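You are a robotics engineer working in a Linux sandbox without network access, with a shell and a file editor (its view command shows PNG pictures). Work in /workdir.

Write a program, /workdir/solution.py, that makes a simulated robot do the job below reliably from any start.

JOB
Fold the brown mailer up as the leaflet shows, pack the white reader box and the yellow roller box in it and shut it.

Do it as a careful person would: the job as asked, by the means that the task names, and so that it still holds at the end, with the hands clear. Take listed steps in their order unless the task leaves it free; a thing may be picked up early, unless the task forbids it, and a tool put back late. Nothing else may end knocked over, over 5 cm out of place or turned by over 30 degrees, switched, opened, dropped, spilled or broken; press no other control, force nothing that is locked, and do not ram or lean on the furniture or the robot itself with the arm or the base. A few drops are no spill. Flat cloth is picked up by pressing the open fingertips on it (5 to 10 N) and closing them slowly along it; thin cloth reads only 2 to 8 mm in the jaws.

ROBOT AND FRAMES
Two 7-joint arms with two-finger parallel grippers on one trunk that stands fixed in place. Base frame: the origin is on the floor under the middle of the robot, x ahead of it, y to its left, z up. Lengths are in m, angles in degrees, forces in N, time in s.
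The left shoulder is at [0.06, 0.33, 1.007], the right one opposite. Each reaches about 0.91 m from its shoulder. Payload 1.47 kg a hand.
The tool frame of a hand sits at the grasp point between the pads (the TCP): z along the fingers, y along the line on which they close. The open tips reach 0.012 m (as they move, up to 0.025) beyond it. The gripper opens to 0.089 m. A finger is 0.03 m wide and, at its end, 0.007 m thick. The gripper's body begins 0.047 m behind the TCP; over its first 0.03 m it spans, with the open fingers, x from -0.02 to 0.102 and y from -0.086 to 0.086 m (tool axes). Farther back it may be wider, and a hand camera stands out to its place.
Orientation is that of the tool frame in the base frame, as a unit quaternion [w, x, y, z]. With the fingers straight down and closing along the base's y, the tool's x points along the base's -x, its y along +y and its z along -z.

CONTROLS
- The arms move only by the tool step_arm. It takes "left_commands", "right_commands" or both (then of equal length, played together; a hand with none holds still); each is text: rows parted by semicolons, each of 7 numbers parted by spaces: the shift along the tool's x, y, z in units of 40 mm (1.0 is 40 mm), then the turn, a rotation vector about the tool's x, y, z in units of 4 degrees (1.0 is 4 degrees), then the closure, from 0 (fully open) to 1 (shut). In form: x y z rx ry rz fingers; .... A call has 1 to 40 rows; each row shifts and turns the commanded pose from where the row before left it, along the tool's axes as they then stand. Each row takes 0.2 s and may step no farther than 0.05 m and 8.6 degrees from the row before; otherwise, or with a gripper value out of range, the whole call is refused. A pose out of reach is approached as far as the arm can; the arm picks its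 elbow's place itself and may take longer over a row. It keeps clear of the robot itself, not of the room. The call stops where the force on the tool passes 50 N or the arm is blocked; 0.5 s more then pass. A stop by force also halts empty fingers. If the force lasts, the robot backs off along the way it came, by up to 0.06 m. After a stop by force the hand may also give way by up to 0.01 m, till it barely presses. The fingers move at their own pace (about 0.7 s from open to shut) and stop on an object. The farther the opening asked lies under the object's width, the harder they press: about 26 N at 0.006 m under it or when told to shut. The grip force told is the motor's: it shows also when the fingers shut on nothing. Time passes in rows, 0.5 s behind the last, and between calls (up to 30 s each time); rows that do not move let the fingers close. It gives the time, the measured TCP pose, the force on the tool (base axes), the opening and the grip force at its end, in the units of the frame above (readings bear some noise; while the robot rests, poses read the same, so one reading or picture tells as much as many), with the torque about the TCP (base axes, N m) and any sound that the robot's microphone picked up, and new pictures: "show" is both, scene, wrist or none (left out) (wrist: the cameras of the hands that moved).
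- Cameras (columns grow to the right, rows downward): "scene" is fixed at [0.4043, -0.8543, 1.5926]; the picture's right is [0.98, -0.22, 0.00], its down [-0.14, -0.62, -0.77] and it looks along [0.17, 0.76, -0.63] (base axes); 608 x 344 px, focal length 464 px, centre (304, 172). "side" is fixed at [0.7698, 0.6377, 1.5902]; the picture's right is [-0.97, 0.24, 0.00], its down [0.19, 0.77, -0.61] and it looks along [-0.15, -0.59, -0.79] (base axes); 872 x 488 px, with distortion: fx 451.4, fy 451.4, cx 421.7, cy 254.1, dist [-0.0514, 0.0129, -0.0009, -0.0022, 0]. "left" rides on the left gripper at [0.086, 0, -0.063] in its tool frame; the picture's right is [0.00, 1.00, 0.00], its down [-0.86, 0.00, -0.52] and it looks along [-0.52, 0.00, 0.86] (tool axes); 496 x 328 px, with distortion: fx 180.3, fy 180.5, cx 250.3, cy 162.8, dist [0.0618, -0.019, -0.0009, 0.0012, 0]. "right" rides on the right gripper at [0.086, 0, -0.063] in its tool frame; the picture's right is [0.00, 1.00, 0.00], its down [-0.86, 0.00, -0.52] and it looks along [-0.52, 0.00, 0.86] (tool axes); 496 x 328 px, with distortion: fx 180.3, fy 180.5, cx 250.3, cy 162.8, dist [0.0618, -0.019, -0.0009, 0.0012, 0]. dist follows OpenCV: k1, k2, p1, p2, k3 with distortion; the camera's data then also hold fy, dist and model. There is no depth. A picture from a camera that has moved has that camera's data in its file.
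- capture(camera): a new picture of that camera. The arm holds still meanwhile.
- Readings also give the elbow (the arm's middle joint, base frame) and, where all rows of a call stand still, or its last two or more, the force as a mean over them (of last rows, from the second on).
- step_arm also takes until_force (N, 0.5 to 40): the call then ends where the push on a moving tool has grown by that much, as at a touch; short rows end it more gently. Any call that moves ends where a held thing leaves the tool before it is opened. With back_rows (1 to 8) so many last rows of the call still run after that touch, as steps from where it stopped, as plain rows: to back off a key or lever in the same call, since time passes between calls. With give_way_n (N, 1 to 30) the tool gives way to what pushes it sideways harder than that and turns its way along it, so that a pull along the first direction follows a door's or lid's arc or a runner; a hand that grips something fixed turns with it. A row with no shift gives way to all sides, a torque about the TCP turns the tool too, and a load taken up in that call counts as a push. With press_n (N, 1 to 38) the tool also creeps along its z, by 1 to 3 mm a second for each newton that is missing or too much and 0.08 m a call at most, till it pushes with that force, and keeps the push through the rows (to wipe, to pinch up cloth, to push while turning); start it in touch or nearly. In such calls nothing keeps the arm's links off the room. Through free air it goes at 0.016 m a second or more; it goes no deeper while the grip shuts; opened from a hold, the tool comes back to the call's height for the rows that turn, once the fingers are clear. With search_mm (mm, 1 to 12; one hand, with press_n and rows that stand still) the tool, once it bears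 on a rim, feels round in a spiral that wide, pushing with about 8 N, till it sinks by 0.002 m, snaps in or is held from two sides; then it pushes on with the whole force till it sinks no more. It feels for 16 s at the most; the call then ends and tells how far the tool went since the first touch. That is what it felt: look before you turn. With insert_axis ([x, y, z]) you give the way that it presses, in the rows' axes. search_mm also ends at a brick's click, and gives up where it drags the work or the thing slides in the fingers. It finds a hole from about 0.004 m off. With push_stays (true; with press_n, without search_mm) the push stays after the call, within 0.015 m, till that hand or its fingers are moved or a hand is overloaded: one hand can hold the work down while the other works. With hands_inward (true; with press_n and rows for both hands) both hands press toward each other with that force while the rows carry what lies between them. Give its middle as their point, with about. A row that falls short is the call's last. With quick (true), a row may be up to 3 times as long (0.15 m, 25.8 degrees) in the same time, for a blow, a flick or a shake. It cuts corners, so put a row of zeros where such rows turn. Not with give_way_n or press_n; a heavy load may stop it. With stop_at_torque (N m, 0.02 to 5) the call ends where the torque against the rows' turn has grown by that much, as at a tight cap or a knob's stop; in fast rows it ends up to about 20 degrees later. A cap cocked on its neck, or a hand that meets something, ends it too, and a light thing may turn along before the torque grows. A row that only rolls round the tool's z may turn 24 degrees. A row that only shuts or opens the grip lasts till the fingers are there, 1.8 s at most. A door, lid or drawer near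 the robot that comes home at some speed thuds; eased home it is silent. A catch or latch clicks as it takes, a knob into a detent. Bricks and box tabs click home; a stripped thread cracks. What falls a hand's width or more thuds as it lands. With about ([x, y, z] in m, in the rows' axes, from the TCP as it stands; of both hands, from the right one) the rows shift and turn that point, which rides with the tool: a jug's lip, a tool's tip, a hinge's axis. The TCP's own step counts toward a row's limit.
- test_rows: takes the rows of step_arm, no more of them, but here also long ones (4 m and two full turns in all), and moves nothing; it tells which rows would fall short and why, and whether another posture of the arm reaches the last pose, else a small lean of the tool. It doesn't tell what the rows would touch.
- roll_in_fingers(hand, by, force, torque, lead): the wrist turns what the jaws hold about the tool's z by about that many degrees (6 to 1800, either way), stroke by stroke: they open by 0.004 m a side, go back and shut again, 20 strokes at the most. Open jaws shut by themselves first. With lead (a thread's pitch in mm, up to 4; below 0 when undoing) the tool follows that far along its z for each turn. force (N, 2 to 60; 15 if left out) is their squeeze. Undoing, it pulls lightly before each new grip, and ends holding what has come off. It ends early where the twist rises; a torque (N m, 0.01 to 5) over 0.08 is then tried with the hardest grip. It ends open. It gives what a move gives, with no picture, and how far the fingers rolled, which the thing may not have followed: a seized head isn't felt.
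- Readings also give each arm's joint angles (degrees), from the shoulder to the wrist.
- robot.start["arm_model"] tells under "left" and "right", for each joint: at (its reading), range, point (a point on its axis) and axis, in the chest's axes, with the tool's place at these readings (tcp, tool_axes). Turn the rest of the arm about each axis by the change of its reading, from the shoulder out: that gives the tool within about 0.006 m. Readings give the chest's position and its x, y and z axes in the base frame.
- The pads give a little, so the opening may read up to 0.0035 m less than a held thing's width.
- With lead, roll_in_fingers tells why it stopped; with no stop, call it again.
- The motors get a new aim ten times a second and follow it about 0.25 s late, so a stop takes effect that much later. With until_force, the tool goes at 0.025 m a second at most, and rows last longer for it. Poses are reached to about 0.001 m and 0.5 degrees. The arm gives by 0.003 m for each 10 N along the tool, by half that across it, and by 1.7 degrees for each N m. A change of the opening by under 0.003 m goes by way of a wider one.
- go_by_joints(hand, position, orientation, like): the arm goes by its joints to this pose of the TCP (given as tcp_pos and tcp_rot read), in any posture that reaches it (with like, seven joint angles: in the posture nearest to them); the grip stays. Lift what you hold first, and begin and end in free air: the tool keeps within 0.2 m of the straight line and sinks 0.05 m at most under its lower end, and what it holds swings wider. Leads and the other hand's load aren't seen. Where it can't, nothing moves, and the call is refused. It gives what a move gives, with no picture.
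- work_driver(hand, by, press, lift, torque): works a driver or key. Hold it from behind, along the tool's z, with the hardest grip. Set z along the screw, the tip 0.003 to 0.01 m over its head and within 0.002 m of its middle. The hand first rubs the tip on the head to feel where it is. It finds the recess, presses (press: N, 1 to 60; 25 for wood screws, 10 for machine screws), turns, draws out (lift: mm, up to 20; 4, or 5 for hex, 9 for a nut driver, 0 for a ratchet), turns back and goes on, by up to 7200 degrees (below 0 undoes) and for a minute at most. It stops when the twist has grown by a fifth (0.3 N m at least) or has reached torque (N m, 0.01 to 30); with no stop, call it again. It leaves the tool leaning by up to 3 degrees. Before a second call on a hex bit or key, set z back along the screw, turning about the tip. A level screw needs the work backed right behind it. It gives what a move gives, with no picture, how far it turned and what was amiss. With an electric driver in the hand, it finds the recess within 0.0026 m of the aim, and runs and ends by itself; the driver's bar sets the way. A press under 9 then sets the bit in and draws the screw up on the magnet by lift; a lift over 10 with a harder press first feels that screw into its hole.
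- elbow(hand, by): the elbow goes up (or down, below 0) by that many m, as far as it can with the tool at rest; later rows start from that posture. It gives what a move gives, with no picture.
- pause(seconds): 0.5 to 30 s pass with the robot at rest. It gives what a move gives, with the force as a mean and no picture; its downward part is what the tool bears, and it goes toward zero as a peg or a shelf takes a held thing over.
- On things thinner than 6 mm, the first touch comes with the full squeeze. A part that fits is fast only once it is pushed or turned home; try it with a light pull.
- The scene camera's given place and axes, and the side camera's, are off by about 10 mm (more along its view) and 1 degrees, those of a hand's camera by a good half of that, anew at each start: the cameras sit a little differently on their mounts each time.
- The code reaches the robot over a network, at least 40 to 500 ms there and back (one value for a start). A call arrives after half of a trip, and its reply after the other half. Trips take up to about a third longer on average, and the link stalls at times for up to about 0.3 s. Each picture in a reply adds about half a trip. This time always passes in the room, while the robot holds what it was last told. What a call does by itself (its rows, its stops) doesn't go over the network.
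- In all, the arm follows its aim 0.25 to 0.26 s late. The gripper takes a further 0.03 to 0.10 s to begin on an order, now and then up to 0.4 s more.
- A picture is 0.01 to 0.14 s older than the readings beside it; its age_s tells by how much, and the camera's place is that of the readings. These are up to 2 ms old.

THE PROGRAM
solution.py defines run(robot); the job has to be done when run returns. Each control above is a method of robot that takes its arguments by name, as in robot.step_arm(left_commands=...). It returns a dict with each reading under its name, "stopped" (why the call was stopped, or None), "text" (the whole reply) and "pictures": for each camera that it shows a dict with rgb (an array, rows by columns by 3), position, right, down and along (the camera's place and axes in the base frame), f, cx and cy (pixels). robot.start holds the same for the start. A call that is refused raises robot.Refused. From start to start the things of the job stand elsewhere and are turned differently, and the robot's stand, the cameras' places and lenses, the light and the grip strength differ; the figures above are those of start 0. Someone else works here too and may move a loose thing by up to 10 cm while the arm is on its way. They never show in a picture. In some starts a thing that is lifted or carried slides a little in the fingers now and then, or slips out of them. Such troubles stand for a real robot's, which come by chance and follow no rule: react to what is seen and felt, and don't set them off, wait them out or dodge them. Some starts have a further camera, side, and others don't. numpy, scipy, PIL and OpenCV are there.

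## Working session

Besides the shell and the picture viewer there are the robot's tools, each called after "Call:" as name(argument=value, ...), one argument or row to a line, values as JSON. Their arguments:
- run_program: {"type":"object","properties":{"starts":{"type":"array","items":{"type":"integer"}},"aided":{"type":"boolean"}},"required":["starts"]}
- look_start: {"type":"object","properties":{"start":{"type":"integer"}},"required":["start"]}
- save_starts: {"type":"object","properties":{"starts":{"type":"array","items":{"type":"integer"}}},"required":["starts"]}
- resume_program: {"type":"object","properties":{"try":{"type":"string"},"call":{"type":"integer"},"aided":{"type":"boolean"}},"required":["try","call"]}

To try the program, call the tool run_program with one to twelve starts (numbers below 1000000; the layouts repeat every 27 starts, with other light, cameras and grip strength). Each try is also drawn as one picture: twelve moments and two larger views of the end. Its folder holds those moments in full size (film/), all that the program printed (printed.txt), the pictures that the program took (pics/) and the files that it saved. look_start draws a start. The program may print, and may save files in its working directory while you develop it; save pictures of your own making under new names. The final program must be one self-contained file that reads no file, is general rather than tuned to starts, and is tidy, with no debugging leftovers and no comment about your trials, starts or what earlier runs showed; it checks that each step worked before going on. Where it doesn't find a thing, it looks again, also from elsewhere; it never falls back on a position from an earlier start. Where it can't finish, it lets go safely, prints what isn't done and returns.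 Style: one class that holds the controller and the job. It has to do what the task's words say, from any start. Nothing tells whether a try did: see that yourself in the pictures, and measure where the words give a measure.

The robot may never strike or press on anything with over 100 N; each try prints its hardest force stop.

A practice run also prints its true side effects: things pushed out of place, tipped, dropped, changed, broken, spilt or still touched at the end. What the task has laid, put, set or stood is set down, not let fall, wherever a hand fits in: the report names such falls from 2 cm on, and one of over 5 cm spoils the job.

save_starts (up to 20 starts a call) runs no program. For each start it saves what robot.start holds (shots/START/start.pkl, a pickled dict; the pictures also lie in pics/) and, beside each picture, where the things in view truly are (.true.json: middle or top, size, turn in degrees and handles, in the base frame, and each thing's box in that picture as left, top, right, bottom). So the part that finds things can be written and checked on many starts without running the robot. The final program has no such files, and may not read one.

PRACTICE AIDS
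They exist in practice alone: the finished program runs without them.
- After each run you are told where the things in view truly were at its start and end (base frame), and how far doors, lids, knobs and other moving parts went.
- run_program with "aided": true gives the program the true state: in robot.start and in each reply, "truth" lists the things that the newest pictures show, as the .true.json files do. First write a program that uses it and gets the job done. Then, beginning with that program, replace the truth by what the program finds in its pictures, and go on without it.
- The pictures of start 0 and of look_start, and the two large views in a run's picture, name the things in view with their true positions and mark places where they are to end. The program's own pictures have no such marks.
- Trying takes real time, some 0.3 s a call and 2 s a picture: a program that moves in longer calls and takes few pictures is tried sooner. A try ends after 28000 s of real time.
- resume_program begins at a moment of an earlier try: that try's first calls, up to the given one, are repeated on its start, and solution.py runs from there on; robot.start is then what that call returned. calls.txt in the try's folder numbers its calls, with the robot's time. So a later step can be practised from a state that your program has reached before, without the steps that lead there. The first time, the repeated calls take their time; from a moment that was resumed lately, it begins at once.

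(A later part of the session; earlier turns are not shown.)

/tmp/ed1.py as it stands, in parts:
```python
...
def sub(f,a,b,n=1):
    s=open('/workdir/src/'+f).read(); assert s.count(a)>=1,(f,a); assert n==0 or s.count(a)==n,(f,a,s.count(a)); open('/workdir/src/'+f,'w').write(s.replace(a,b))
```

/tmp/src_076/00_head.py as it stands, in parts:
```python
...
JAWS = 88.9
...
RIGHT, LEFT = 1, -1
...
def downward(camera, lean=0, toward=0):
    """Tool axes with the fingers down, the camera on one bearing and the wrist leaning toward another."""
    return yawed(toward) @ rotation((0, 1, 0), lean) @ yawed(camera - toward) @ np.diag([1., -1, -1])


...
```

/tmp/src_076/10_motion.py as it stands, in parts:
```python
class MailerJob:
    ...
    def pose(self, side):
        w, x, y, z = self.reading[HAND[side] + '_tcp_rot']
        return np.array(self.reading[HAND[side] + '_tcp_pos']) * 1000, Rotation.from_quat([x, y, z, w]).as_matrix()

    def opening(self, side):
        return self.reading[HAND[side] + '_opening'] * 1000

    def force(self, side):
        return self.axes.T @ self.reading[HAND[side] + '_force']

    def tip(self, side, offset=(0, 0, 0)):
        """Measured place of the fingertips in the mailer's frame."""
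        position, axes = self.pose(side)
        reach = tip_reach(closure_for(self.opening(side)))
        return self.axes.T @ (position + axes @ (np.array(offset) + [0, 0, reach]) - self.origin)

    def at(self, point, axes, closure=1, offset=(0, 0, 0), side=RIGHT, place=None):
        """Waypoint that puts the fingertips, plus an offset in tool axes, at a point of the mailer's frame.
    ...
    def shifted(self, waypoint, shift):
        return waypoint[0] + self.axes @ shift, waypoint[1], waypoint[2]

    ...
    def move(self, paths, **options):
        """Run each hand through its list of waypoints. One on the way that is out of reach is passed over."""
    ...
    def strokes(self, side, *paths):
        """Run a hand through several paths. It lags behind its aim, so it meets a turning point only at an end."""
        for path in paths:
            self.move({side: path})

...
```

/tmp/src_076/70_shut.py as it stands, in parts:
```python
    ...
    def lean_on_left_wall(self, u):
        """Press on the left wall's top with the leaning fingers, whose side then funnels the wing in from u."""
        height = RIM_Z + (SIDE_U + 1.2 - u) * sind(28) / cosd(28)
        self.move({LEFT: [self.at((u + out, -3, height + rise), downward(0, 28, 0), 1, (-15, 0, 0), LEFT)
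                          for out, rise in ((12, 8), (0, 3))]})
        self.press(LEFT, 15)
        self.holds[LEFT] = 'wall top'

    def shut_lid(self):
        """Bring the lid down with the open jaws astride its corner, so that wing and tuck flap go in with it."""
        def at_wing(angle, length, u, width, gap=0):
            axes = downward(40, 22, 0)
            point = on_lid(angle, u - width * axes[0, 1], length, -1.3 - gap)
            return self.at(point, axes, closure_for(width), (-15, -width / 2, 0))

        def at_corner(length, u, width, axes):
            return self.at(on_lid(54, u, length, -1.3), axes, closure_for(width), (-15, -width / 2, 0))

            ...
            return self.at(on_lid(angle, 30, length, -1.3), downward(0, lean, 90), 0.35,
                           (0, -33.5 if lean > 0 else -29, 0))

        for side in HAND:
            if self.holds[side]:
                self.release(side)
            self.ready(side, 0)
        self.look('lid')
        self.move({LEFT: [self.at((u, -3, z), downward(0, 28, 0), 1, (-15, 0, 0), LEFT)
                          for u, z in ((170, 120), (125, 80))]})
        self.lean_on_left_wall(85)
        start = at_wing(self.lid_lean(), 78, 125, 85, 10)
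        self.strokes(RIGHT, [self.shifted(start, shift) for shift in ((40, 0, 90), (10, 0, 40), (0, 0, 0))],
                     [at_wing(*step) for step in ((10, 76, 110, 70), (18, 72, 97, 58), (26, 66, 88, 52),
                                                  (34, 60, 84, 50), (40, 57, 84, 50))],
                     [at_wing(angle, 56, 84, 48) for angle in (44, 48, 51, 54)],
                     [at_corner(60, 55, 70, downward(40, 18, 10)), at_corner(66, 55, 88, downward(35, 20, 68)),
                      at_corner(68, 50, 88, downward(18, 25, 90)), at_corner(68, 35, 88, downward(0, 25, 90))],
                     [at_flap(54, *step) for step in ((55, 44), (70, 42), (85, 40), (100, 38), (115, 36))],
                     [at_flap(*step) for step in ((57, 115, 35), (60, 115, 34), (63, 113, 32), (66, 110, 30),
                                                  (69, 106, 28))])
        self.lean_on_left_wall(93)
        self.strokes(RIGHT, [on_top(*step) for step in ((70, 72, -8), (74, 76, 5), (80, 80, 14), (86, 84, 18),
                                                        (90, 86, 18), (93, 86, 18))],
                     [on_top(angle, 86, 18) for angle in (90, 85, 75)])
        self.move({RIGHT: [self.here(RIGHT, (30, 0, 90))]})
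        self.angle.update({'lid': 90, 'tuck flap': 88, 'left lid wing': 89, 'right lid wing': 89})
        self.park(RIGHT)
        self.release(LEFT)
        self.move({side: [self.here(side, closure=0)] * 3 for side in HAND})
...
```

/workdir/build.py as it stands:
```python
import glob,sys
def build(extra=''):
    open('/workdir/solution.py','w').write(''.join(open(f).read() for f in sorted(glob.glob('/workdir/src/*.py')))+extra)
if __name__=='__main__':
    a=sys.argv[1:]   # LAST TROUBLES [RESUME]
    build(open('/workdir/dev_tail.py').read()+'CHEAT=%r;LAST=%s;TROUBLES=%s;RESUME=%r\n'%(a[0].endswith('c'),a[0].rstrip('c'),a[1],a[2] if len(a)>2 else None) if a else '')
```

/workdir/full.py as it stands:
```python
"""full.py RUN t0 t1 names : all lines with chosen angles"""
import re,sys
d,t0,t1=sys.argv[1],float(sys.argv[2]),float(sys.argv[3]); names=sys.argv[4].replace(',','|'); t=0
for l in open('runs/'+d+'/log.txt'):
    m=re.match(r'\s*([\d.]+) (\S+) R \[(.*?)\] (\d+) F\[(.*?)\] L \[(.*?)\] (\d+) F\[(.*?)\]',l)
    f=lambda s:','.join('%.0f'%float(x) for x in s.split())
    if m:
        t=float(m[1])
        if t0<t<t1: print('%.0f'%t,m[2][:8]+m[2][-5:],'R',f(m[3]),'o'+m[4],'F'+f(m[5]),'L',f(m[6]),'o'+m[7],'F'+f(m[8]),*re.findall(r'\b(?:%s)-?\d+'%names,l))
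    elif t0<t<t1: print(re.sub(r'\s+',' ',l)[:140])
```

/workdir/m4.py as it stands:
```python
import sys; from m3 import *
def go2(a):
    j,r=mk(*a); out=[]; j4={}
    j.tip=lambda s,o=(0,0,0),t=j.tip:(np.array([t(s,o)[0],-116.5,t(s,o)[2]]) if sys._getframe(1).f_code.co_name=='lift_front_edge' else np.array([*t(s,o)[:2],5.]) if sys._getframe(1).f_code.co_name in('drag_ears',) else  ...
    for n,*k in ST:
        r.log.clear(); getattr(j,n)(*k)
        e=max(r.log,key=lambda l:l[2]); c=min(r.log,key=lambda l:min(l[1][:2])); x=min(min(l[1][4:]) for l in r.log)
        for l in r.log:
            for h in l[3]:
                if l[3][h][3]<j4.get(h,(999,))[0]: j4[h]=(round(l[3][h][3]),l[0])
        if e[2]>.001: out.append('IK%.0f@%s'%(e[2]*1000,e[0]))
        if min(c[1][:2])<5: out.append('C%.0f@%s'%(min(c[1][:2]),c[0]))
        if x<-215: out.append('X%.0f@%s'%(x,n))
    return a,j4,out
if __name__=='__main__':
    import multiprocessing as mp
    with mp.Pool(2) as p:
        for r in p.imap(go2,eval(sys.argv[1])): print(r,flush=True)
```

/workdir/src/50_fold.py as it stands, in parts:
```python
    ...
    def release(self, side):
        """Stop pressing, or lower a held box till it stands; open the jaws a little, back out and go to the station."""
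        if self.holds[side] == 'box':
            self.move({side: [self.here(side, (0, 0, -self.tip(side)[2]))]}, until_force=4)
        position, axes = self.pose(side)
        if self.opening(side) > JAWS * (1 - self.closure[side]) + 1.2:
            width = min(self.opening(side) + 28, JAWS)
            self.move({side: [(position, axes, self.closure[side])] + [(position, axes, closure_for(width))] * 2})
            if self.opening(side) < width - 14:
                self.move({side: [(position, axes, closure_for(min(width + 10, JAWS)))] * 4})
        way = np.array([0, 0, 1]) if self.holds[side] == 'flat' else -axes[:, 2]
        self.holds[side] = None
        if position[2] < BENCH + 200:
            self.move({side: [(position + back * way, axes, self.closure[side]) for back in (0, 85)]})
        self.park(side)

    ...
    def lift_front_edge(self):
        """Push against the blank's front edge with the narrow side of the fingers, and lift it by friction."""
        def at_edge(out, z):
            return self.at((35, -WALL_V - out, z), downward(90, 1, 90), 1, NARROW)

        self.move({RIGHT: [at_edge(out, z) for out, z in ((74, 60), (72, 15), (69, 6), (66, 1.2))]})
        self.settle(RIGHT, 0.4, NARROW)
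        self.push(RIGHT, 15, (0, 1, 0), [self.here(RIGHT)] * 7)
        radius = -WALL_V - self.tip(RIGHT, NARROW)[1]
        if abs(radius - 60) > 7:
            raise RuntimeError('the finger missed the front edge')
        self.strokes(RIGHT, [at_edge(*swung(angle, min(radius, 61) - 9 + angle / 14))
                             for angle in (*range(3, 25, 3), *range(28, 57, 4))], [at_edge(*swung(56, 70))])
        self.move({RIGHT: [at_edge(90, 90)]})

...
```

```bash
cd /workdir && cat > /tmp/e72.py <<'EOF'
exec(open('/tmp/ed1.py').read())
sub('70_shut.py','''self.at((u + out, -3, height + rise), downward(0, 28, 0)''','''self.at((u + out, 6, height + rise), downward(0, 28, 0)''')
sub('70_shut.py','''self.at((u, -3, z), downward(0, 28, 0)''','''self.at((u, 6, z), downward(0, 28, 0)''')
sub('70_shut.py','''    def shut_lid(self):
''','''    def guide_lid(self, *paths):
        """Run the right hand through several paths, for as long as the lid follows it lightly."""
        for path in paths:
            self.move({RIGHT: path})
            if np.linalg.norm(self.force(RIGHT)) > 13:
                raise RuntimeError('the lid has caught on a wall')

    def shut_lid(self):
''')
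s=open('/workdir/src/70_shut.py').read()
a=s.index('        self.strokes(RIGHT, [self.shifted(start, shift)'); b=s.index('        self.lean_on_left_wall(93)')
blk=s[a:b].replace('self.strokes(RIGHT, ','self.guide_lid(')
lines=blk.split('\n'); blk='\n'.join([lines[0]]+['  '+l if l else l for l in lines[1:]])
open('/workdir/src/70_shut.py','w').write(s[:a]+blk+s[b:])
sub('50_fold.py','''        position, axes = self.pose(side)
        if self.opening(side) > JAWS''','''        position, axes = self.pose(side)
        if self.holds[side] == 'front wall':  # Jaws that have slid down it need room under them to open.
            position[2] += max(9 - self.tip(side)[2], 0)
        if self.opening(side) > JAWS''')
EOF
python /tmp/e72.py; awk 'length>120 {print FILENAME": "FNR": "$0}' src/*.py; sed -n '/def shut_lid/,$p' src/70_shut.py | sed -n '26,50p'; python m4.py "[(470,20,-90),(504,53,-101)]" 2>&1 | tail -3; grep -n " 612.4" runs/076_start2042/calls.txt; python build.py 99 3 /workdir/runs/076_start2042/stage16.pkl; awk '$2>608 && $2<616' runs/076_start2042/calls.txt
```

```text
            self.ready(side, 0)
        self.look('lid')
        self.move({LEFT: [self.at((u, 6, z), downward(0, 28, 0), 1, (-15, 0, 0), LEFT)
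                          for u, z in ((170, 120), (125, 80))]})
        self.lean_on_left_wall(85)
        start = at_wing(self.lid_lean(), 78, 125, 85, 10)
        self.guide_lid([self.shifted(start, shift) for shift in ((40, 0, 90), (10, 0, 40), (0, 0, 0))],
                       [at_wing(*step) for step in ((10, 76, 110, 70), (18, 72, 97, 58), (26, 66, 88, 52),
                                                    (34, 60, 84, 50), (40, 57, 84, 50))],
                       [at_wing(angle, 56, 84, 48) for angle in (44, 48, 51, 54)],
                       [at_corner(60, 55, 70, downward(40, 18, 10)), at_corner(66, 55, 88, downward(35, 20, 68)),
                        at_corner(68, 50, 88, downward(18, 25, 90)), at_corner(68, 35, 88, downward(0, 25, 90))],
                       [at_flap(54, *step) for step in ((55, 44), (70, 42), (85, 40), (100, 38), (115, 36))],
                       [at_flap(*step) for step in ((57, 115, 35), (60, 115, 34), (63, 113, 32), (66, 110, 30),
                                                    (69, 106, 28))])
        self.lean_on_left_wall(93)
        self.strokes(RIGHT, [on_top(*step) for step in ((70, 72, -8), (74, 76, 5), (80, 80, 14), (86, 84, 18),
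                                                        (90, 86, 18), (93, 86, 18))],
                     [on_top(angle, 86, 18) for angle in (90, 85, 75)])
        self.move({RIGHT: [self.here(RIGHT, (30, 0, 90))]})
        self.angle.update({'lid': 90, 'tuck flap': 88, 'left lid wing': 89, 'right lid wing': 89})
        self.park(RIGHT)
        self.release(LEFT)
        self.move({side: [self.here(side, closure=0)] * 3 for side in HAND})
        self.check(lid=76)
((470, 20, -90), {'left': (79, 'release:929'), 'right': (77, 'strokes:362')}, [])
((504, 53, -101), {'left': (55, 'strokes:362'), 'right': (83, 'strokes:362')}, [])
305:305 612.4 s step_arm
304 609.8 s step_arm
305 612.4 s step_arm
306 612.7 s capture
307 613.1 s capture
308 615.3 s step_arm
```

Call:
resume_program(
  try="076_start2042",
  call=307,
  aided=true,
)

```text
start 2042: the program ran to its end; ended at 666 s after 27 calls; force stops 0; side effects: none; picture: runs/077_start2042/film.png
truly, at the start (base frame, m): brown mailer middle [0.538, 0.066, 0.741], turned -116.0 degrees; white reader box middle [0.76, -0.212, 0.749], turned 151.0 degrees; brown mailer inside top [0.541, 0.064, 0.743], turned -116.0 degrees; yellow roller box middle [0.84, 0.272, 0.749], turned -24.0 degrees; red keypad box middle [0.472, 0.351, 0.749], turned -114.0 degrees; brown mailer left front ear middle [0.512, 0.211, 0.741], turned to -0.0 degrees (shut 90.0, open 0.0); brown mailer right inner wall middle [0.453, -0.111, 0.741], turned to 0.0 degrees (shut 90.0, open 0.0); green display box middle [0.51, -0.227, 0.749], turned -97.0 degrees; spare printer module middle [0.601, 0.367, 0.756], turned -69.0 degrees; brown mailer left wall top middle [0.608, 0.213, 0.741], turned to 0.0 degrees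 (shut 90.0, open 0.0); brown mailer left outer wall middle [0.593, 0.182, 0.741], turned to -0.0 degrees (shut 90.0, open 0.0); brown mailer left inner wall middle [0.622, 0.243, 0.741], turned to 0.0 degrees (shut 90.0, open 0.0); brown mailer front wall middle [0.459, 0.103, 0.741], turned to 0.0 degrees (shut 90.0, open 0.0); brown mailer right wall top middle [0.467, -0.081, 0.741], turned to 0.0 degrees (shut 90.0, open 0.0); brown mailer right outer wall middle [0.482, -0.051, 0.741], turned to -0.0 degrees (shut 90.0, open 0.0); brown mailer right back ear middle [0.563, -0.079, 0.741], turned to 0.0 degrees (shut 90.0, open 0.0)
truly, at the end (base frame, m): brown mailer middle [0.502, 0.053, 0.741], turned -102.0 degrees; white reader box middle [0.495, 0.021, 0.752], turned 171.0 degrees; brown mailer inside top [0.506, 0.052, 0.743], turned -102.0 degrees; yellow roller box middle [0.505, 0.075, 0.752], turned -12.0 degrees; brown mailer right wall top middle [0.482, -0.04, 0.803], turned to 84.2 degrees (shut 90.0, open 0.0); brown mailer left wall top middle [0.522, 0.146, 0.803], turned to 82.1 degrees (shut 90.0, open 0.0); brown mailer right outer wall middle [0.481, -0.044, 0.772], turned to 89.6 degrees (shut 90.0, open 0.0); brown mailer right lid wing middle [0.484, -0.033, 0.778], turned to 89.0 degrees (shut 90.0, open 0.0); brown mailer right inner wall middle [0.482, -0.037, 0.773], turned to 95.1 degrees (shut 90.0, open 0.0); brown mailer right back ear middle [0.512, -0.047, 0.77], turned to 89.5 degrees (shut 90.0, open 0.0); brown mailer left front ear middle [0.491, 0.152, 0.771], turned to 89.5 degrees (shut 90.0, open 0.0); brown mailer right front ear middle [0.45, -0.033, 0.771], turned to 89.5 degrees (shut 90.0, open 0.0); brown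 mailer left lid wing middle [0.521, 0.138, 0.778], turned to 89.0 degrees (shut 90.0, open 0.0); brown mailer left outer wall middle [0.523, 0.149, 0.772], turned to 89.6 degrees (shut 90.0, open 0.0); brown mailer left inner wall middle [0.521, 0.142, 0.773], turned to 97.2 degrees (shut 90.0, open 0.0); green display box middle [0.51, -0.227, 0.749], turned -97.0 degrees
truly, parts that move: brown mailer left front ear turns from 90 (shut) to 0 (open) degrees: -0 at the start, -12.5 to 147.4 on the way, 89.5 at the end; brown mailer right inner wall turns from 90 (shut) to 0 (open) degrees: 0 at the start, 0 to 100.2 on the way, 95.1 at the end; brown mailer left wall top turns from 90 (shut) to 0 (open) degrees: 0 at the start, -0.2 to 98.7 on the way, 82.1 at the end; brown mailer left outer wall turns from 90 (shut) to 0 (open) degrees: -0 at the start, -0.7 to 90.8 on the way, 89.6 at the end; brown mailer left inner wall turns from 90 (shut) to 0 (open) degrees: 0 at the start, 0 to 110.2 on the way, 97.2 at the end; brown mailer front wall turns from 90 (shut) to 0 (open) degrees: 0 at the start, 0 to 141.8 on the way, 89.1 at the end; brown mailer right wall top turns from 90 (shut) to 0 (open) degrees: 0 at the start, 0 to 98.6 on the way, 84.2 at the end; brown mailer right outer wall turns from 90 (shut) to 0 (open) degrees: -0 at the start, -0 to 90.7 on the way, 89.6 at the end
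The mailer is folded, packed and shut.
```

```bash
cd /workdir && python full.py 077_start2042 612 700 lid,tf,rlw,llw
```

```text
615 release:e:923 R 97,-23,40 o38 F0,0,-0 L -188,-67,208 o0 F-1,-0,-1 rlw80 lid-1 tf54 llw81
617 release:e:929 R 98,-51,125 o38 F1,-0,0 L -188,-67,208 o0 F1,-0,-1 rlw80 tf54 lid-1 llw81
618 release:e:930 R 203,8,209 o38 F-1,0,-0 L -188,-67,208 o0 F-1,-0,-0 rlw80 llw81 tf54
624 shut_lid:1592 R 202,9,210 o38 F0,1,-0 L -188,-67,208 o0 F1,0,-0 rlw80 llw81 tf54
629 shut_lid:1592 R 202,9,210 o38 F0,-0,0 L -190,-67,210 o0 F-0,-0,0 rlw80 llw81 tf54
 LOOK shut_lid:1593 q0.97 err [0.4 0.1] -0.3 at 504 54 -101.3 tilt 0 *lid-1/ rlw78/80 lwt85/82 liw95/97 
632 shut_lid:1594 R 201,10,210 o38 F-0,-0,-0 L -139,3,77 o0 F1,-0,-1 rlw80 llw81 tf54 lid-1
634 lean_on_:1555 R 201,10,210 o38 F-0,-0,-1 L -99,2,71 o0 F1,-0,1 llw81 lid-1 tf54 rlw80
636 lean_on_:1557 R 201,10,210 o38 F-0,-1,-0 L -101,4,61 o0 F-2,-0,14 llw81 lid-1 tf54 rlw80
638 guide_li:1563 R 109,47,126 o84 F-0,1,-0 L -102,4,61 o0 F-2,-1,14 rlw80 llw81 lid-1
640 guide_li:1563 R 80,14,100 o50 F0,2,3 L -102,4,61 o0 F-2,-0,16 rlw96 llw90 lid32
642 guide_li:1563 R 79,6,90 o48 F-0,2,4 L -102,4,61 o0 F-2,-1,15 llw90 rlw99 lid45
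645 guide_li:1563 R 50,-37,123 o88 F1,2,2 L -102,4,60 o0 F-3,-2,15 llw89 tf53 rlw88 lid50
647 guide_li:1563 R 45,-24,98 o45 F0,-4,2 L -102,4,60 o0 F-2,-0,15 llw89 tf113 lid54 rlw88
649 guide_li:1563 R 44,-29,83 o46 F-2,1,3 L -102,4,60 o0 F-3,-2,16 llw89 tf110 lid64 rlw88
650 lean_on_:1555 R 45,-30,83 o47 F-1,-1,3 L -105,6,60 o0 F-0,2,2 llw88 tf108 lid65 rlw88
652 lean_on_:1557 R 45,-30,83 o47 F-1,-2,3 L -106,6,58 o0 F-2,0,14 llw89 tf107 lid65 rlw88
655 shut_lid:1608 R 29,-61,71 o58 F1,1,3 L -107,6,58 o0 F-2,-0,16 llw89 tf88 lid91 rlw89
656 shut_lid:1608 R 31,-58,96 o57 F-0,-0,1 L -107,6,58 o0 F-3,0,14 llw89 lid91 tf88 rlw89
658 shut_lid:1611 R 62,-57,187 o57 F-0,0,0 L -107,6,58 o0 F-2,0,14 llw89 lid91 tf88 rlw89
659 shut_lid:1613 R 203,10,209 o57 F-0,0,1 L -107,6,58 o0 F-3,-0,15 llw89 lid91 tf88
661 release:e:929 R 202,10,209 o57 F-0,-0,0 L -144,8,130 o0 F0,0,-0 llw89 lid91 tf88
663 release:e:930 R 203,10,209 o57 F-0,0,-1 L -187,-70,210 o0 F0,0,-1 rlw89 llw89
665 shut_lid:1615 R 203,10,218 o89 F1,-0,1 L -188,-70,223 o89 F-1,0,-1 rlw89 llw89
 LOOK shut_lid:1616 q1.00 err [0.8 0.1] -0.4 at 502 52 -102.4 tilt 0 *lid85/ lwt85/82 liw95/97 
```

```bash
cd /workdir && python build.py 99 3 && rm -rf /tmp/src_078 && cp -r src /tmp/src_078
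```

```text
(no output)
```

Call:
run_program(
  starts=[2040,2043,2044,2046,2047,2048,2049,2050,2051,2069],
  aided=true,
)

```text
start 2040: the program ran to its end; ended at 594 s after 329 calls; force stops 0; side effects: none; picture: runs/078_start2040/film.png
truly, at the start (base frame, m): brown mailer middle [0.482, 0.138, 0.741], turned -88.0 degrees; white reader box middle [0.618, -0.133, 0.749], turned -2.0 degrees; brown mailer inside top [0.486, 0.138, 0.743], turned -88.0 degrees; yellow roller box middle [0.704, 0.342, 0.749], turned -111.0 degrees; brown mailer left inner wall middle [0.474, 0.334, 0.741], turned to 0.0 degrees (shut 90.0, open 0.0); brown mailer left wall top middle [0.475, 0.301, 0.741], turned to 0.0 degrees (shut 90.0, open 0.0); brown mailer left outer wall middle [0.476, 0.267, 0.741], turned to -0.0 degrees (shut 90.0, open 0.0); brown mailer left front ear middle [0.391, 0.254, 0.741], turned to -0.0 degrees (shut 90.0, open 0.0); red keypad box middle [0.375, 0.412, 0.749], turned -101.0 degrees; spare printer module middle [0.486, 0.434, 0.756], turned -91.0 degrees; brown mailer left back ear middle [0.562, 0.261, 0.741], turned to 0.0 degrees (shut 90.0, open 0.0); brown mailer front wall middle [0.395, 0.134, 0.741], turned to 0.0 degrees (shut 90.0, open 0.0); brown mailer back wall middle [0.569, 0.142, 0.741], turned to -0.0 degrees (shut 90.0, open 0.0); brown mailer left lid wing middle [0.65, 0.255, 0.741], turned to 0.0 degrees (shut 90.0, open 0.0); brown mailer lid middle [0.654, 0.145, 0.741], turned to -0.0 degrees (shut 90.0, open 0.0); brown mailer right front ear middle [0.401, 0.014, 0.741], turned to -0.0 degrees (shut 90.0, open 0.0)
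truly, at the end (base frame, m): brown mailer middle [0.449, 0.073, 0.741], turned -91.0 degrees; white reader box middle [0.452, 0.045, 0.752], turned -2.0 degrees; brown mailer inside top [0.453, 0.073, 0.743], turned -91.0 degrees; yellow roller box middle [0.453, 0.1, 0.752], turned 178.0 degrees; brown mailer right wall top middle [0.447, -0.022, 0.803], turned to 82.2 degrees (shut 90.0, open 0.0); brown mailer left wall top middle [0.452, 0.168, 0.803], turned to 82.0 degrees (shut 90.0, open 0.0); brown mailer right outer wall middle [0.447, -0.025, 0.772], turned to 89.6 degrees (shut 90.0, open 0.0); brown mailer right lid wing middle [0.448, -0.014, 0.778], turned to 89.0 degrees (shut 90.0, open 0.0); brown mailer right front ear middle [0.415, -0.021, 0.771], turned to 89.5 degrees (shut 90.0, open 0.0); brown mailer right inner wall middle [0.447, -0.018, 0.773], turned to 97.1 degrees (shut 90.0, open 0.0); brown mailer left front ear middle [0.42, 0.169, 0.771], turned to 89.5 degrees (shut 90.0, open 0.0); brown mailer left outer wall middle [0.452, 0.172, 0.772], turned to 89.6 degrees (shut 90.0, open 0.0); brown mailer left lid wing middle [0.452, 0.16, 0.778], turned to 89.0 degrees (shut 90.0, open 0.0); brown mailer right back ear middle [0.478, -0.023, 0.77], turned to 89.5 degrees (shut 90.0, open 0.0); brown mailer left inner wall middle [0.452, 0.164, 0.773], turned to 97.3 degrees (shut 90.0, open 0.0); brown mailer left back ear middle [0.483, 0.167, 0.77], turned to 89.5 degrees (shut 90.0, open 0.0)
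truly, parts that move: brown mailer left inner wall turns from 90 (shut) to 0 (open) degrees: 0 at the start, -0.2 to 110.1 on the way, 97.3 at the end; brown mailer left wall top turns from 90 (shut) to 0 (open) degrees: 0 at the start, -0.1 to 99 on the way, 82 at the end; brown mailer left outer wall turns from 90 (shut) to 0 (open) degrees: -0 at the start, -0 to 90.8 on the way, 89.6 at the end; brown mailer left front ear turns from 90 (shut) to 0 (open) degrees: -0 at the start, -14.4 to 147.5 on the way, 89.5 at the end; brown mailer left back ear turns from 90 (shut) to 0 (open) degrees: 0 at the start, -4.9 to 147.5 on the way, 89.5 at the end; brown mailer front wall turns from 90 (shut) to 0 (open) degrees: 0 at the start, 0 to 142.6 on the way, 88.5 at the end; brown mailer back wall turns from 90 (shut) to 0 (open) degrees: -0 at the start, -0.1 to 139.6 on the way, 91.2 at the end; brown mailer left lid wing turns from 90 (shut) to 0 (open) degrees: 0 at the start, 0 to 158.9 on the way, 89 at the end
The mailer is folded, packed and shut.

start 2043: the program ran to its end; ended at 595 s after 329 calls; force stops 0; side effects: none; picture: runs/078_start2043/film.png
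truly, at the start (base frame, m): brown mailer middle [0.461, 0.033, 0.741], turned -118.0 degrees; white reader box middle [0.71, -0.218, 0.749], turned 77.0 degrees; brown mailer inside top [0.465, 0.032, 0.743], turned -118.0 degrees; yellow roller box middle [0.74, 0.22, 0.749], turned 11.0 degrees; green display box middle [0.497, -0.226, 0.749], turned -87.0 degrees; brown mailer right back ear middle [0.48, -0.113, 0.741], turned to 0.0 degrees (shut 90.0, open 0.0); brown mailer right inner wall middle [0.369, -0.14, 0.741], turned to 0.0 degrees (shut 90.0, open 0.0); brown mailer right wall top middle [0.385, -0.11, 0.741], turned to 0.0 degrees (shut 90.0, open 0.0); brown mailer right outer wall middle [0.4, -0.08, 0.741], turned to -0.0 degrees (shut 90.0, open 0.0); cover sheet middle [0.56, 0.62, 0.776], turned 0.0 degrees; brown mailer right lid wing middle [0.562, -0.145, 0.741], turned to 0.0 degrees (shut 90.0, open 0.0); sheet rest middle [0.56, 0.62, 0.757], turned 0.0 degrees; brown mailer right front ear middle [0.329, -0.032, 0.741], turned to -0.0 degrees (shut 90.0, open 0.0); brown mailer back wall middle [0.538, -0.008, 0.741], turned to -0.0 degrees (shut 90.0, open 0.0); blue battery middle [0.563, -0.323, 0.749], turned -72.0 degrees; brown mailer lid middle [0.613, -0.048, 0.741], turned to -0.0 degrees (shut 90.0, open 0.0)
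truly, at the end (base frame, m): brown mailer middle [0.497, 0.061, 0.741], turned -104.0 degrees; white reader box middle [0.494, 0.034, 0.752], turned -14.0 degrees; brown mailer inside top [0.501, 0.06, 0.743], turned -104.0 degrees; yellow roller box middle [0.505, 0.088, 0.752], turned -14.0 degrees; brown mailer right wall top middle [0.474, -0.031, 0.803], turned to 83.6 degrees (shut 90.0, open 0.0); brown mailer left wall top middle [0.519, 0.154, 0.803], turned to 81.3 degrees (shut 90.0, open 0.0); brown mailer right outer wall middle [0.473, -0.035, 0.772], turned to 89.6 degrees (shut 90.0, open 0.0); brown mailer right lid wing middle [0.477, -0.024, 0.778], turned to 89.0 degrees (shut 90.0, open 0.0); brown mailer right inner wall middle [0.475, -0.028, 0.773], turned to 95.7 degrees (shut 90.0, open 0.0); brown mailer right back ear middle [0.504, -0.038, 0.77], turned to 89.5 degrees (shut 90.0, open 0.0); brown mailer left front ear middle [0.488, 0.161, 0.771], turned to 89.5 degrees (shut 90.0, open 0.0); red keypad box middle [0.442, 0.291, 0.749], turned -72.0 degrees; brown mailer right front ear middle [0.443, -0.024, 0.771], turned to 89.5 degrees (shut 90.0, open 0.0); brown mailer left lid wing middle [0.518, 0.146, 0.778], turned to 89.0 degrees (shut 90.0, open 0.0); brown mailer left outer wall middle [0.52, 0.157, 0.772], turned to 89.6 degrees (shut 90.0, open 0.0); brown mailer left inner wall middle [0.518, 0.15, 0.774], turned to 98.0 degrees (shut 90.0, open 0.0)
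truly, parts that move: brown mailer right back ear turns from 90 (shut) to 0 (open) degrees: 0 at the start, -4.1 to 147.9 on the way, 89.5 at the end; brown mailer right inner wall turns from 90 (shut) to 0 (open) degrees: 0 at the start, 0 to 109.4 on the way, 95.7 at the end; brown mailer right wall top turns from 90 (shut) to 0 (open) degrees: 0 at the start, 0 to 99.1 on the way, 83.6 at the end; brown mailer right outer wall turns from 90 (shut) to 0 (open) degrees: -0 at the start, -0 to 90.4 on the way, 89.6 at the end; brown mailer right lid wing turns from 90 (shut) to 0 (open) degrees: 0 at the start, -16.1 to 158 on the way, 89 at the end; brown mailer right front ear turns from 90 (shut) to 0 (open) degrees: -0 at the start, -13.7 to 145.9 on the way, 89.5 at the end; brown mailer back wall turns from 90 (shut) to 0 (open) degrees: -0 at the start, -0.1 to 139.1 on the way, 91.2 at the end; brown mailer lid turns from 90 (shut) to 0 (open) degrees: -0 at the start, -4.8 to 91.1 on the way, 91 at the end
The mailer is folded, packed and shut.

start 2044: the program ran to its end; ended at 619 s after 328 calls; force stops 0; side effects: none; picture: runs/078_start2044/film.png
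truly, at the start (base frame, m): brown mailer middle [0.536, 0.055, 0.741], turned -102.0 degrees; white reader box middle [0.74, -0.265, 0.749], turned -59.0 degrees; brown mailer inside top [0.54, 0.054, 0.743], turned -102.0 degrees; yellow roller box middle [0.785, 0.282, 0.749], turned -109.0 degrees; brown mailer right inner wall middle [0.495, -0.137, 0.741], turned to 0.0 degrees (shut 90.0, open 0.0); brown mailer right wall top middle [0.502, -0.104, 0.741], turned to 0.0 degrees (shut 90.0, open 0.0); brown mailer right front ear middle [0.427, -0.044, 0.741], turned to -0.0 degrees (shut 90.0, open 0.0); brown mailer right outer wall middle [0.509, -0.071, 0.741], turned to -0.0 degrees (shut 90.0, open 0.0); green display box middle [0.535, -0.299, 0.749], turned -108.0 degrees; brown mailer right back ear middle [0.595, -0.08, 0.741], turned to 0.0 degrees (shut 90.0, open 0.0); cover sheet middle [0.61, 0.62, 0.776], turned 0.0 degrees; blue battery middle [0.634, -0.249, 0.749], turned -101.0 degrees; sheet rest middle [0.61, 0.62, 0.757], turned 0.0 degrees; brown mailer front wall middle [0.452, 0.073, 0.741], turned to 0.0 degrees (shut 90.0, open 0.0); brown mailer right lid wing middle [0.683, -0.088, 0.741], turned to 0.0 degrees (shut 90.0, open 0.0); brown mailer back wall middle [0.622, 0.037, 0.741], turned to -0.0 degrees (shut 90.0, open 0.0)
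truly, at the end (base frame, m): brown mailer middle [0.503, 0.051, 0.741], turned -92.0 degrees; white reader box middle [0.503, 0.023, 0.752], turned -2.0 degrees; brown mailer inside top [0.507, 0.051, 0.743], turned -92.0 degrees; yellow roller box middle [0.506, 0.076, 0.752], turned 178.0 degrees; brown mailer right wall top middle [0.499, -0.044, 0.803], turned to 82.6 degrees (shut 90.0, open 0.0); brown mailer left wall top middle [0.506, 0.146, 0.803], turned to 81.6 degrees (shut 90.0, open 0.0); brown mailer right outer wall middle [0.499, -0.047, 0.772], turned to 89.6 degrees (shut 90.0, open 0.0); brown mailer right lid wing middle [0.5, -0.036, 0.778], turned to 89.0 degrees (shut 90.0, open 0.0); brown mailer right front ear middle [0.467, -0.043, 0.771], turned to 89.5 degrees (shut 90.0, open 0.0); brown mailer right inner wall middle [0.499, -0.04, 0.773], turned to 96.7 degrees (shut 90.0, open 0.0); brown mailer left outer wall middle [0.507, 0.15, 0.772], turned to 89.6 degrees (shut 90.0, open 0.0); brown mailer left front ear middle [0.474, 0.147, 0.771], turned to 89.5 degrees (shut 90.0, open 0.0); brown mailer left lid wing middle [0.507, 0.139, 0.778], turned to 89.0 degrees (shut 90.0, open 0.0); brown mailer left inner wall middle [0.506, 0.143, 0.774], turned to 97.7 degrees (shut 90.0, open 0.0); brown mailer right back ear middle [0.53, -0.045, 0.77], turned to 89.5 degrees (shut 90.0, open 0.0); brown mailer left back ear middle [0.537, 0.145, 0.77], turned to 89.5 degrees (shut 90.0, open 0.0)
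truly, parts that move: brown mailer right inner wall turns from 90 (shut) to 0 (open) degrees: 0 at the start, 0 to 110 on the way, 96.7 at the end; brown mailer right wall top turns from 90 (shut) to 0 (open) degrees: 0 at the start, 0 to 99.1 on the way, 82.6 at the end; brown mailer right front ear turns from 90 (shut) to 0 (open) degrees: -0 at the start, -14.8 to 146.6 on the way, 89.5 at the end; brown mailer right outer wall turns from 90 (shut) to 0 (open) degrees: -0 at the start, -0 to 90.7 on the way, 89.6 at the end; brown mailer right back ear turns from 90 (shut) to 0 (open) degrees: 0 at the start, -4.2 to 147.5 on the way, 89.5 at the end; brown mailer front wall turns from 90 (shut) to 0 (open) degrees: 0 at the start, 0 to 142.9 on the way, 89.1 at the end; brown mailer right lid wing turns from 90 (shut) to 0 (open) degrees: 0 at the start, -16.9 to 158.1 on the way, 89 at the end; brown mailer back wall turns from 90 (shut) to 0 (open) degrees: -0 at the start, -0.1 to 139.2 on the way, 91.2 at the end
The mailer is folded, packed and shut.

start 2046: the program ran to its end; ended at 585 s after 335 calls; force stops 0; side effects: none; picture: runs/078_start2046/film.png
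truly, at the start (base frame, m): brown mailer middle [0.459, 0.015, 0.741], turned -100.0 degrees; white reader box middle [0.54, -0.377, 0.749], turned 156.0 degrees; brown mailer inside top [0.463, 0.015, 0.743], turned -100.0 degrees; yellow roller box middle [0.611, 0.243, 0.749], turned -39.0 degrees; cover sheet middle [0.51, 0.62, 0.776], turned 0.0 degrees; sheet rest middle [0.51, 0.62, 0.757], turned 0.0 degrees; green display box middle [0.444, -0.296, 0.749], turned -114.0 degrees; brown mailer right inner wall middle [0.424, -0.178, 0.741], turned to 0.0 degrees (shut 90.0, open 0.0); brown mailer right wall top middle [0.43, -0.145, 0.741], turned to 0.0 degrees (shut 90.0, open 0.0); brown mailer right outer wall middle [0.436, -0.112, 0.741], turned to -0.0 degrees (shut 90.0, open 0.0); brown mailer right front ear middle [0.354, -0.087, 0.741], turned to -0.0 degrees (shut 90.0, open 0.0); brown mailer right back ear middle [0.522, -0.118, 0.741], turned to 0.0 degrees (shut 90.0, open 0.0); blue battery middle [0.575, -0.187, 0.749], turned -74.0 degrees; short divider middle [0.41, 0.92, 0.756], turned -90.0 degrees; short divider middle [0.38, 0.92, 0.756], turned -90.0 degrees; divider rack middle [0.395, 0.92, 0.746], turned -90.0 degrees
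truly, at the end (base frame, m): brown mailer middle [0.449, 0.006, 0.741], turned -93.0 degrees; white reader box middle [0.452, -0.024, 0.752], turned 178.0 degrees; brown mailer inside top [0.453, 0.006, 0.743], turned -93.0 degrees; yellow roller box middle [0.455, 0.032, 0.752], turned -2.0 degrees; brown mailer right wall top middle [0.445, -0.089, 0.803], turned to 83.1 degrees (shut 90.0, open 0.0); brown mailer left wall top middle [0.454, 0.101, 0.803], turned to 81.8 degrees (shut 90.0, open 0.0); brown mailer right outer wall middle [0.445, -0.092, 0.772], turned to 89.6 degrees (shut 90.0, open 0.0); brown mailer right lid wing middle [0.446, -0.081, 0.778], turned to 89.0 degrees (shut 90.0, open 0.0); brown mailer right front ear middle [0.413, -0.087, 0.771], turned to 89.5 degrees (shut 90.0, open 0.0); brown mailer right inner wall middle [0.445, -0.085, 0.773], turned to 96.2 degrees (shut 90.0, open 0.0); brown mailer left front ear middle [0.422, 0.103, 0.771], turned to 89.5 degrees (shut 90.0, open 0.0); brown mailer left outer wall middle [0.454, 0.105, 0.772], turned to 89.6 degrees (shut 90.0, open 0.0); brown mailer left lid wing middle [0.454, 0.094, 0.778], turned to 89.0 degrees (shut 90.0, open 0.0); brown mailer left inner wall middle [0.454, 0.098, 0.773], turned to 97.4 degrees (shut 90.0, open 0.0); brown mailer right back ear middle [0.476, -0.09, 0.77], turned to 89.5 degrees (shut 90.0, open 0.0); brown mailer left back ear middle [0.485, 0.1, 0.77], turned to 89.5 degrees (shut 90.0, open 0.0)
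truly, parts that move: brown mailer right inner wall turns from 90 (shut) to 0 (open) degrees: 0 at the start, 0 to 108.9 on the way, 96.2 at the end; brown mailer right wall top turns from 90 (shut) to 0 (open) degrees: 0 at the start, 0 to 98.3 on the way, 83.1 at the end; brown mailer right outer wall turns from 90 (shut) to 0 (open) degrees: -0 at the start, -0 to 90.7 on the way, 89.6 at the end; brown mailer right front ear turns from 90 (shut) to 0 (open) degrees: -0 at the start, -18.5 to 144.9 on the way, 89.5 at the end; brown mailer right back ear turns from 90 (shut) to 0 (open) degrees: 0 at the start, -4.2 to 148.9 on the way, 89.5 at the end; brown mailer right lid wing turns from 90 (shut) to 0 (open) degrees: 0 at the start, -16 to 157.7 on the way, 89 at the end; brown mailer left wall top turns from 90 (shut) to 0 (open) degrees: 0 at the start, -0.1 to 99.1 on the way, 81.8 at the end; brown mailer left outer wall turns from 90 (shut) to 0 (open) degrees: -0 at the start, -0.1 to 90.5 on the way, 89.6 at the end
The mailer is folded, packed and shut.

start 2047: the program ran to its end; ended at 592 s after 334 calls; force stops 0; side effects: none; picture: runs/078_start2047/film.png
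truly, at the start (base frame, m): brown mailer middle [0.485, 0.101, 0.741], turned -81.0 degrees; white reader box middle [0.663, -0.079, 0.749], turned -125.0 degrees; brown mailer inside top [0.489, 0.102, 0.743], turned -81.0 degrees; yellow roller box middle [0.667, 0.336, 0.749], turned -172.0 degrees; brown mailer left inner wall middle [0.455, 0.295, 0.741], turned to 0.0 degrees (shut 90.0, open 0.0); brown mailer left wall top middle [0.46, 0.262, 0.741], turned to 0.0 degrees (shut 90.0, open 0.0); red keypad box middle [0.383, 0.375, 0.749], turned -60.0 degrees; brown mailer left outer wall middle [0.465, 0.228, 0.741], turned to -0.0 degrees (shut 90.0, open 0.0); brown mailer left front ear middle [0.382, 0.206, 0.741], turned to -0.0 degrees (shut 90.0, open 0.0); spare printer module middle [0.549, 0.383, 0.756], turned -87.0 degrees; brown mailer left back ear middle [0.551, 0.233, 0.741], turned to 0.0 degrees (shut 90.0, open 0.0); brown mailer front wall middle [0.399, 0.088, 0.741], turned to 0.0 degrees (shut 90.0, open 0.0); brown mailer left lid wing middle [0.639, 0.236, 0.741], turned to 0.0 degrees (shut 90.0, open 0.0); brown mailer back wall middle [0.571, 0.114, 0.741], turned to -0.0 degrees (shut 90.0, open 0.0); brown mailer lid middle [0.655, 0.128, 0.741], turned to -0.0 degrees (shut 90.0, open 0.0); brown mailer right front ear middle [0.419, -0.031, 0.741], turned to -0.0 degrees (shut 90.0, open 0.0)
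truly, at the end (base frame, m): brown mailer middle [0.488, 0.098, 0.741], turned -92.0 degrees; white reader box middle [0.49, 0.07, 0.752], turned 178.0 degrees; brown mailer inside top [0.492, 0.098, 0.743], turned -92.0 degrees; yellow roller box middle [0.492, 0.125, 0.752], turned -2.0 degrees; brown mailer right wall top middle [0.485, 0.003, 0.803], turned to 82.5 degrees (shut 90.0, open 0.0); brown mailer left wall top middle [0.491, 0.193, 0.803], turned to 81.5 degrees (shut 90.0, open 0.0); brown mailer right outer wall middle [0.484, 0.0, 0.772], turned to 89.6 degrees (shut 90.0, open 0.0); brown mailer right lid wing middle [0.485, 0.011, 0.778], turned to 89.0 degrees (shut 90.0, open 0.0); brown mailer right front ear middle [0.453, 0.004, 0.771], turned to 89.5 degrees (shut 90.0, open 0.0); brown mailer right inner wall middle [0.485, 0.007, 0.773], turned to 96.8 degrees (shut 90.0, open 0.0); brown mailer left front ear middle [0.459, 0.194, 0.771], turned to 89.5 degrees (shut 90.0, open 0.0); brown mailer left outer wall middle [0.491, 0.197, 0.772], turned to 89.6 degrees (shut 90.0, open 0.0); brown mailer left lid wing middle [0.491, 0.186, 0.778], turned to 89.0 degrees (shut 90.0, open 0.0); brown mailer left inner wall middle [0.491, 0.19, 0.774], turned to 97.7 degrees (shut 90.0, open 0.0); brown mailer right back ear middle [0.515, 0.002, 0.77], turned to 89.5 degrees (shut 90.0, open 0.0); green display box middle [0.381, -0.144, 0.749], turned -98.0 degrees
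truly, parts that move: brown mailer left inner wall turns from 90 (shut) to 0 (open) degrees: 0 at the start, 0 to 109.2 on the way, 97.7 at the end; brown mailer left wall top turns from 90 (shut) to 0 (open) degrees: 0 at the start, -0.2 to 98.9 on the way, 81.5 at the end; brown mailer left outer wall turns from 90 (shut) to 0 (open) degrees: -0 at the start, -0 to 90.4 on the way, 89.6 at the end; brown mailer left front ear turns from 90 (shut) to 0 (open) degrees: -0 at the start, -10 to 149.3 on the way, 89.5 at the end; brown mailer left back ear turns from 90 (shut) to 0 (open) degrees: 0 at the start, -4.3 to 147.9 on the way, 89.5 at the end; brown mailer front wall turns from 90 (shut) to 0 (open) degrees: 0 at the start, 0 to 140.5 on the way, 89.1 at the end; brown mailer left lid wing turns from 90 (shut) to 0 (open) degrees: 0 at the start, 0 to 155.1 on the way, 89 at the end; brown mailer back wall turns from 90 (shut) to 0 (open) degrees: -0 at the start, -0.1 to 139.2 on the way, 91.2 at the end
The mailer is folded, packed and shut.

start 2048: the program ran to its end; ended at 630 s after 335 calls; force stops 0; side effects: none; picture: runs/078_start2048/film.png
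truly, at the start (base frame, m): brown mailer middle [0.399, 0.017, 0.741], turned -82.0 degrees; white reader box middle [0.59, -0.342, 0.749], turned 76.0 degrees; brown mailer inside top [0.403, 0.018, 0.743], turned -82.0 degrees; yellow roller box middle [0.522, 0.253, 0.749], turned -177.0 degrees; spare printer module middle [0.497, 0.334, 0.756], turned -78.0 degrees; brown mailer left back ear middle [0.466, 0.148, 0.741], turned to 0.0 degrees (shut 90.0, open 0.0); brown mailer left inner wall middle [0.37, 0.211, 0.741], turned to 0.0 degrees (shut 90.0, open 0.0); brown mailer left lid wing middle [0.554, 0.151, 0.741], turned to 0.0 degrees (shut 90.0, open 0.0); brown mailer left wall top middle [0.375, 0.178, 0.741], turned to 0.0 degrees (shut 90.0, open 0.0); red keypad box middle [0.368, 0.325, 0.749], turned -112.0 degrees; brown mailer left outer wall middle [0.38, 0.145, 0.741], turned to -0.0 degrees (shut 90.0, open 0.0); brown mailer right inner wall middle [0.428, -0.177, 0.741], turned to 0.0 degrees (shut 90.0, open 0.0); brown mailer right wall top middle [0.423, -0.144, 0.741], turned to 0.0 degrees (shut 90.0, open 0.0); brown mailer right outer wall middle [0.418, -0.111, 0.741], turned to -0.0 degrees (shut 90.0, open 0.0); brown mailer right back ear middle [0.501, -0.089, 0.741], turned to 0.0 degrees (shut 90.0, open 0.0); blue battery middle [0.524, -0.26, 0.749], turned -69.0 degrees
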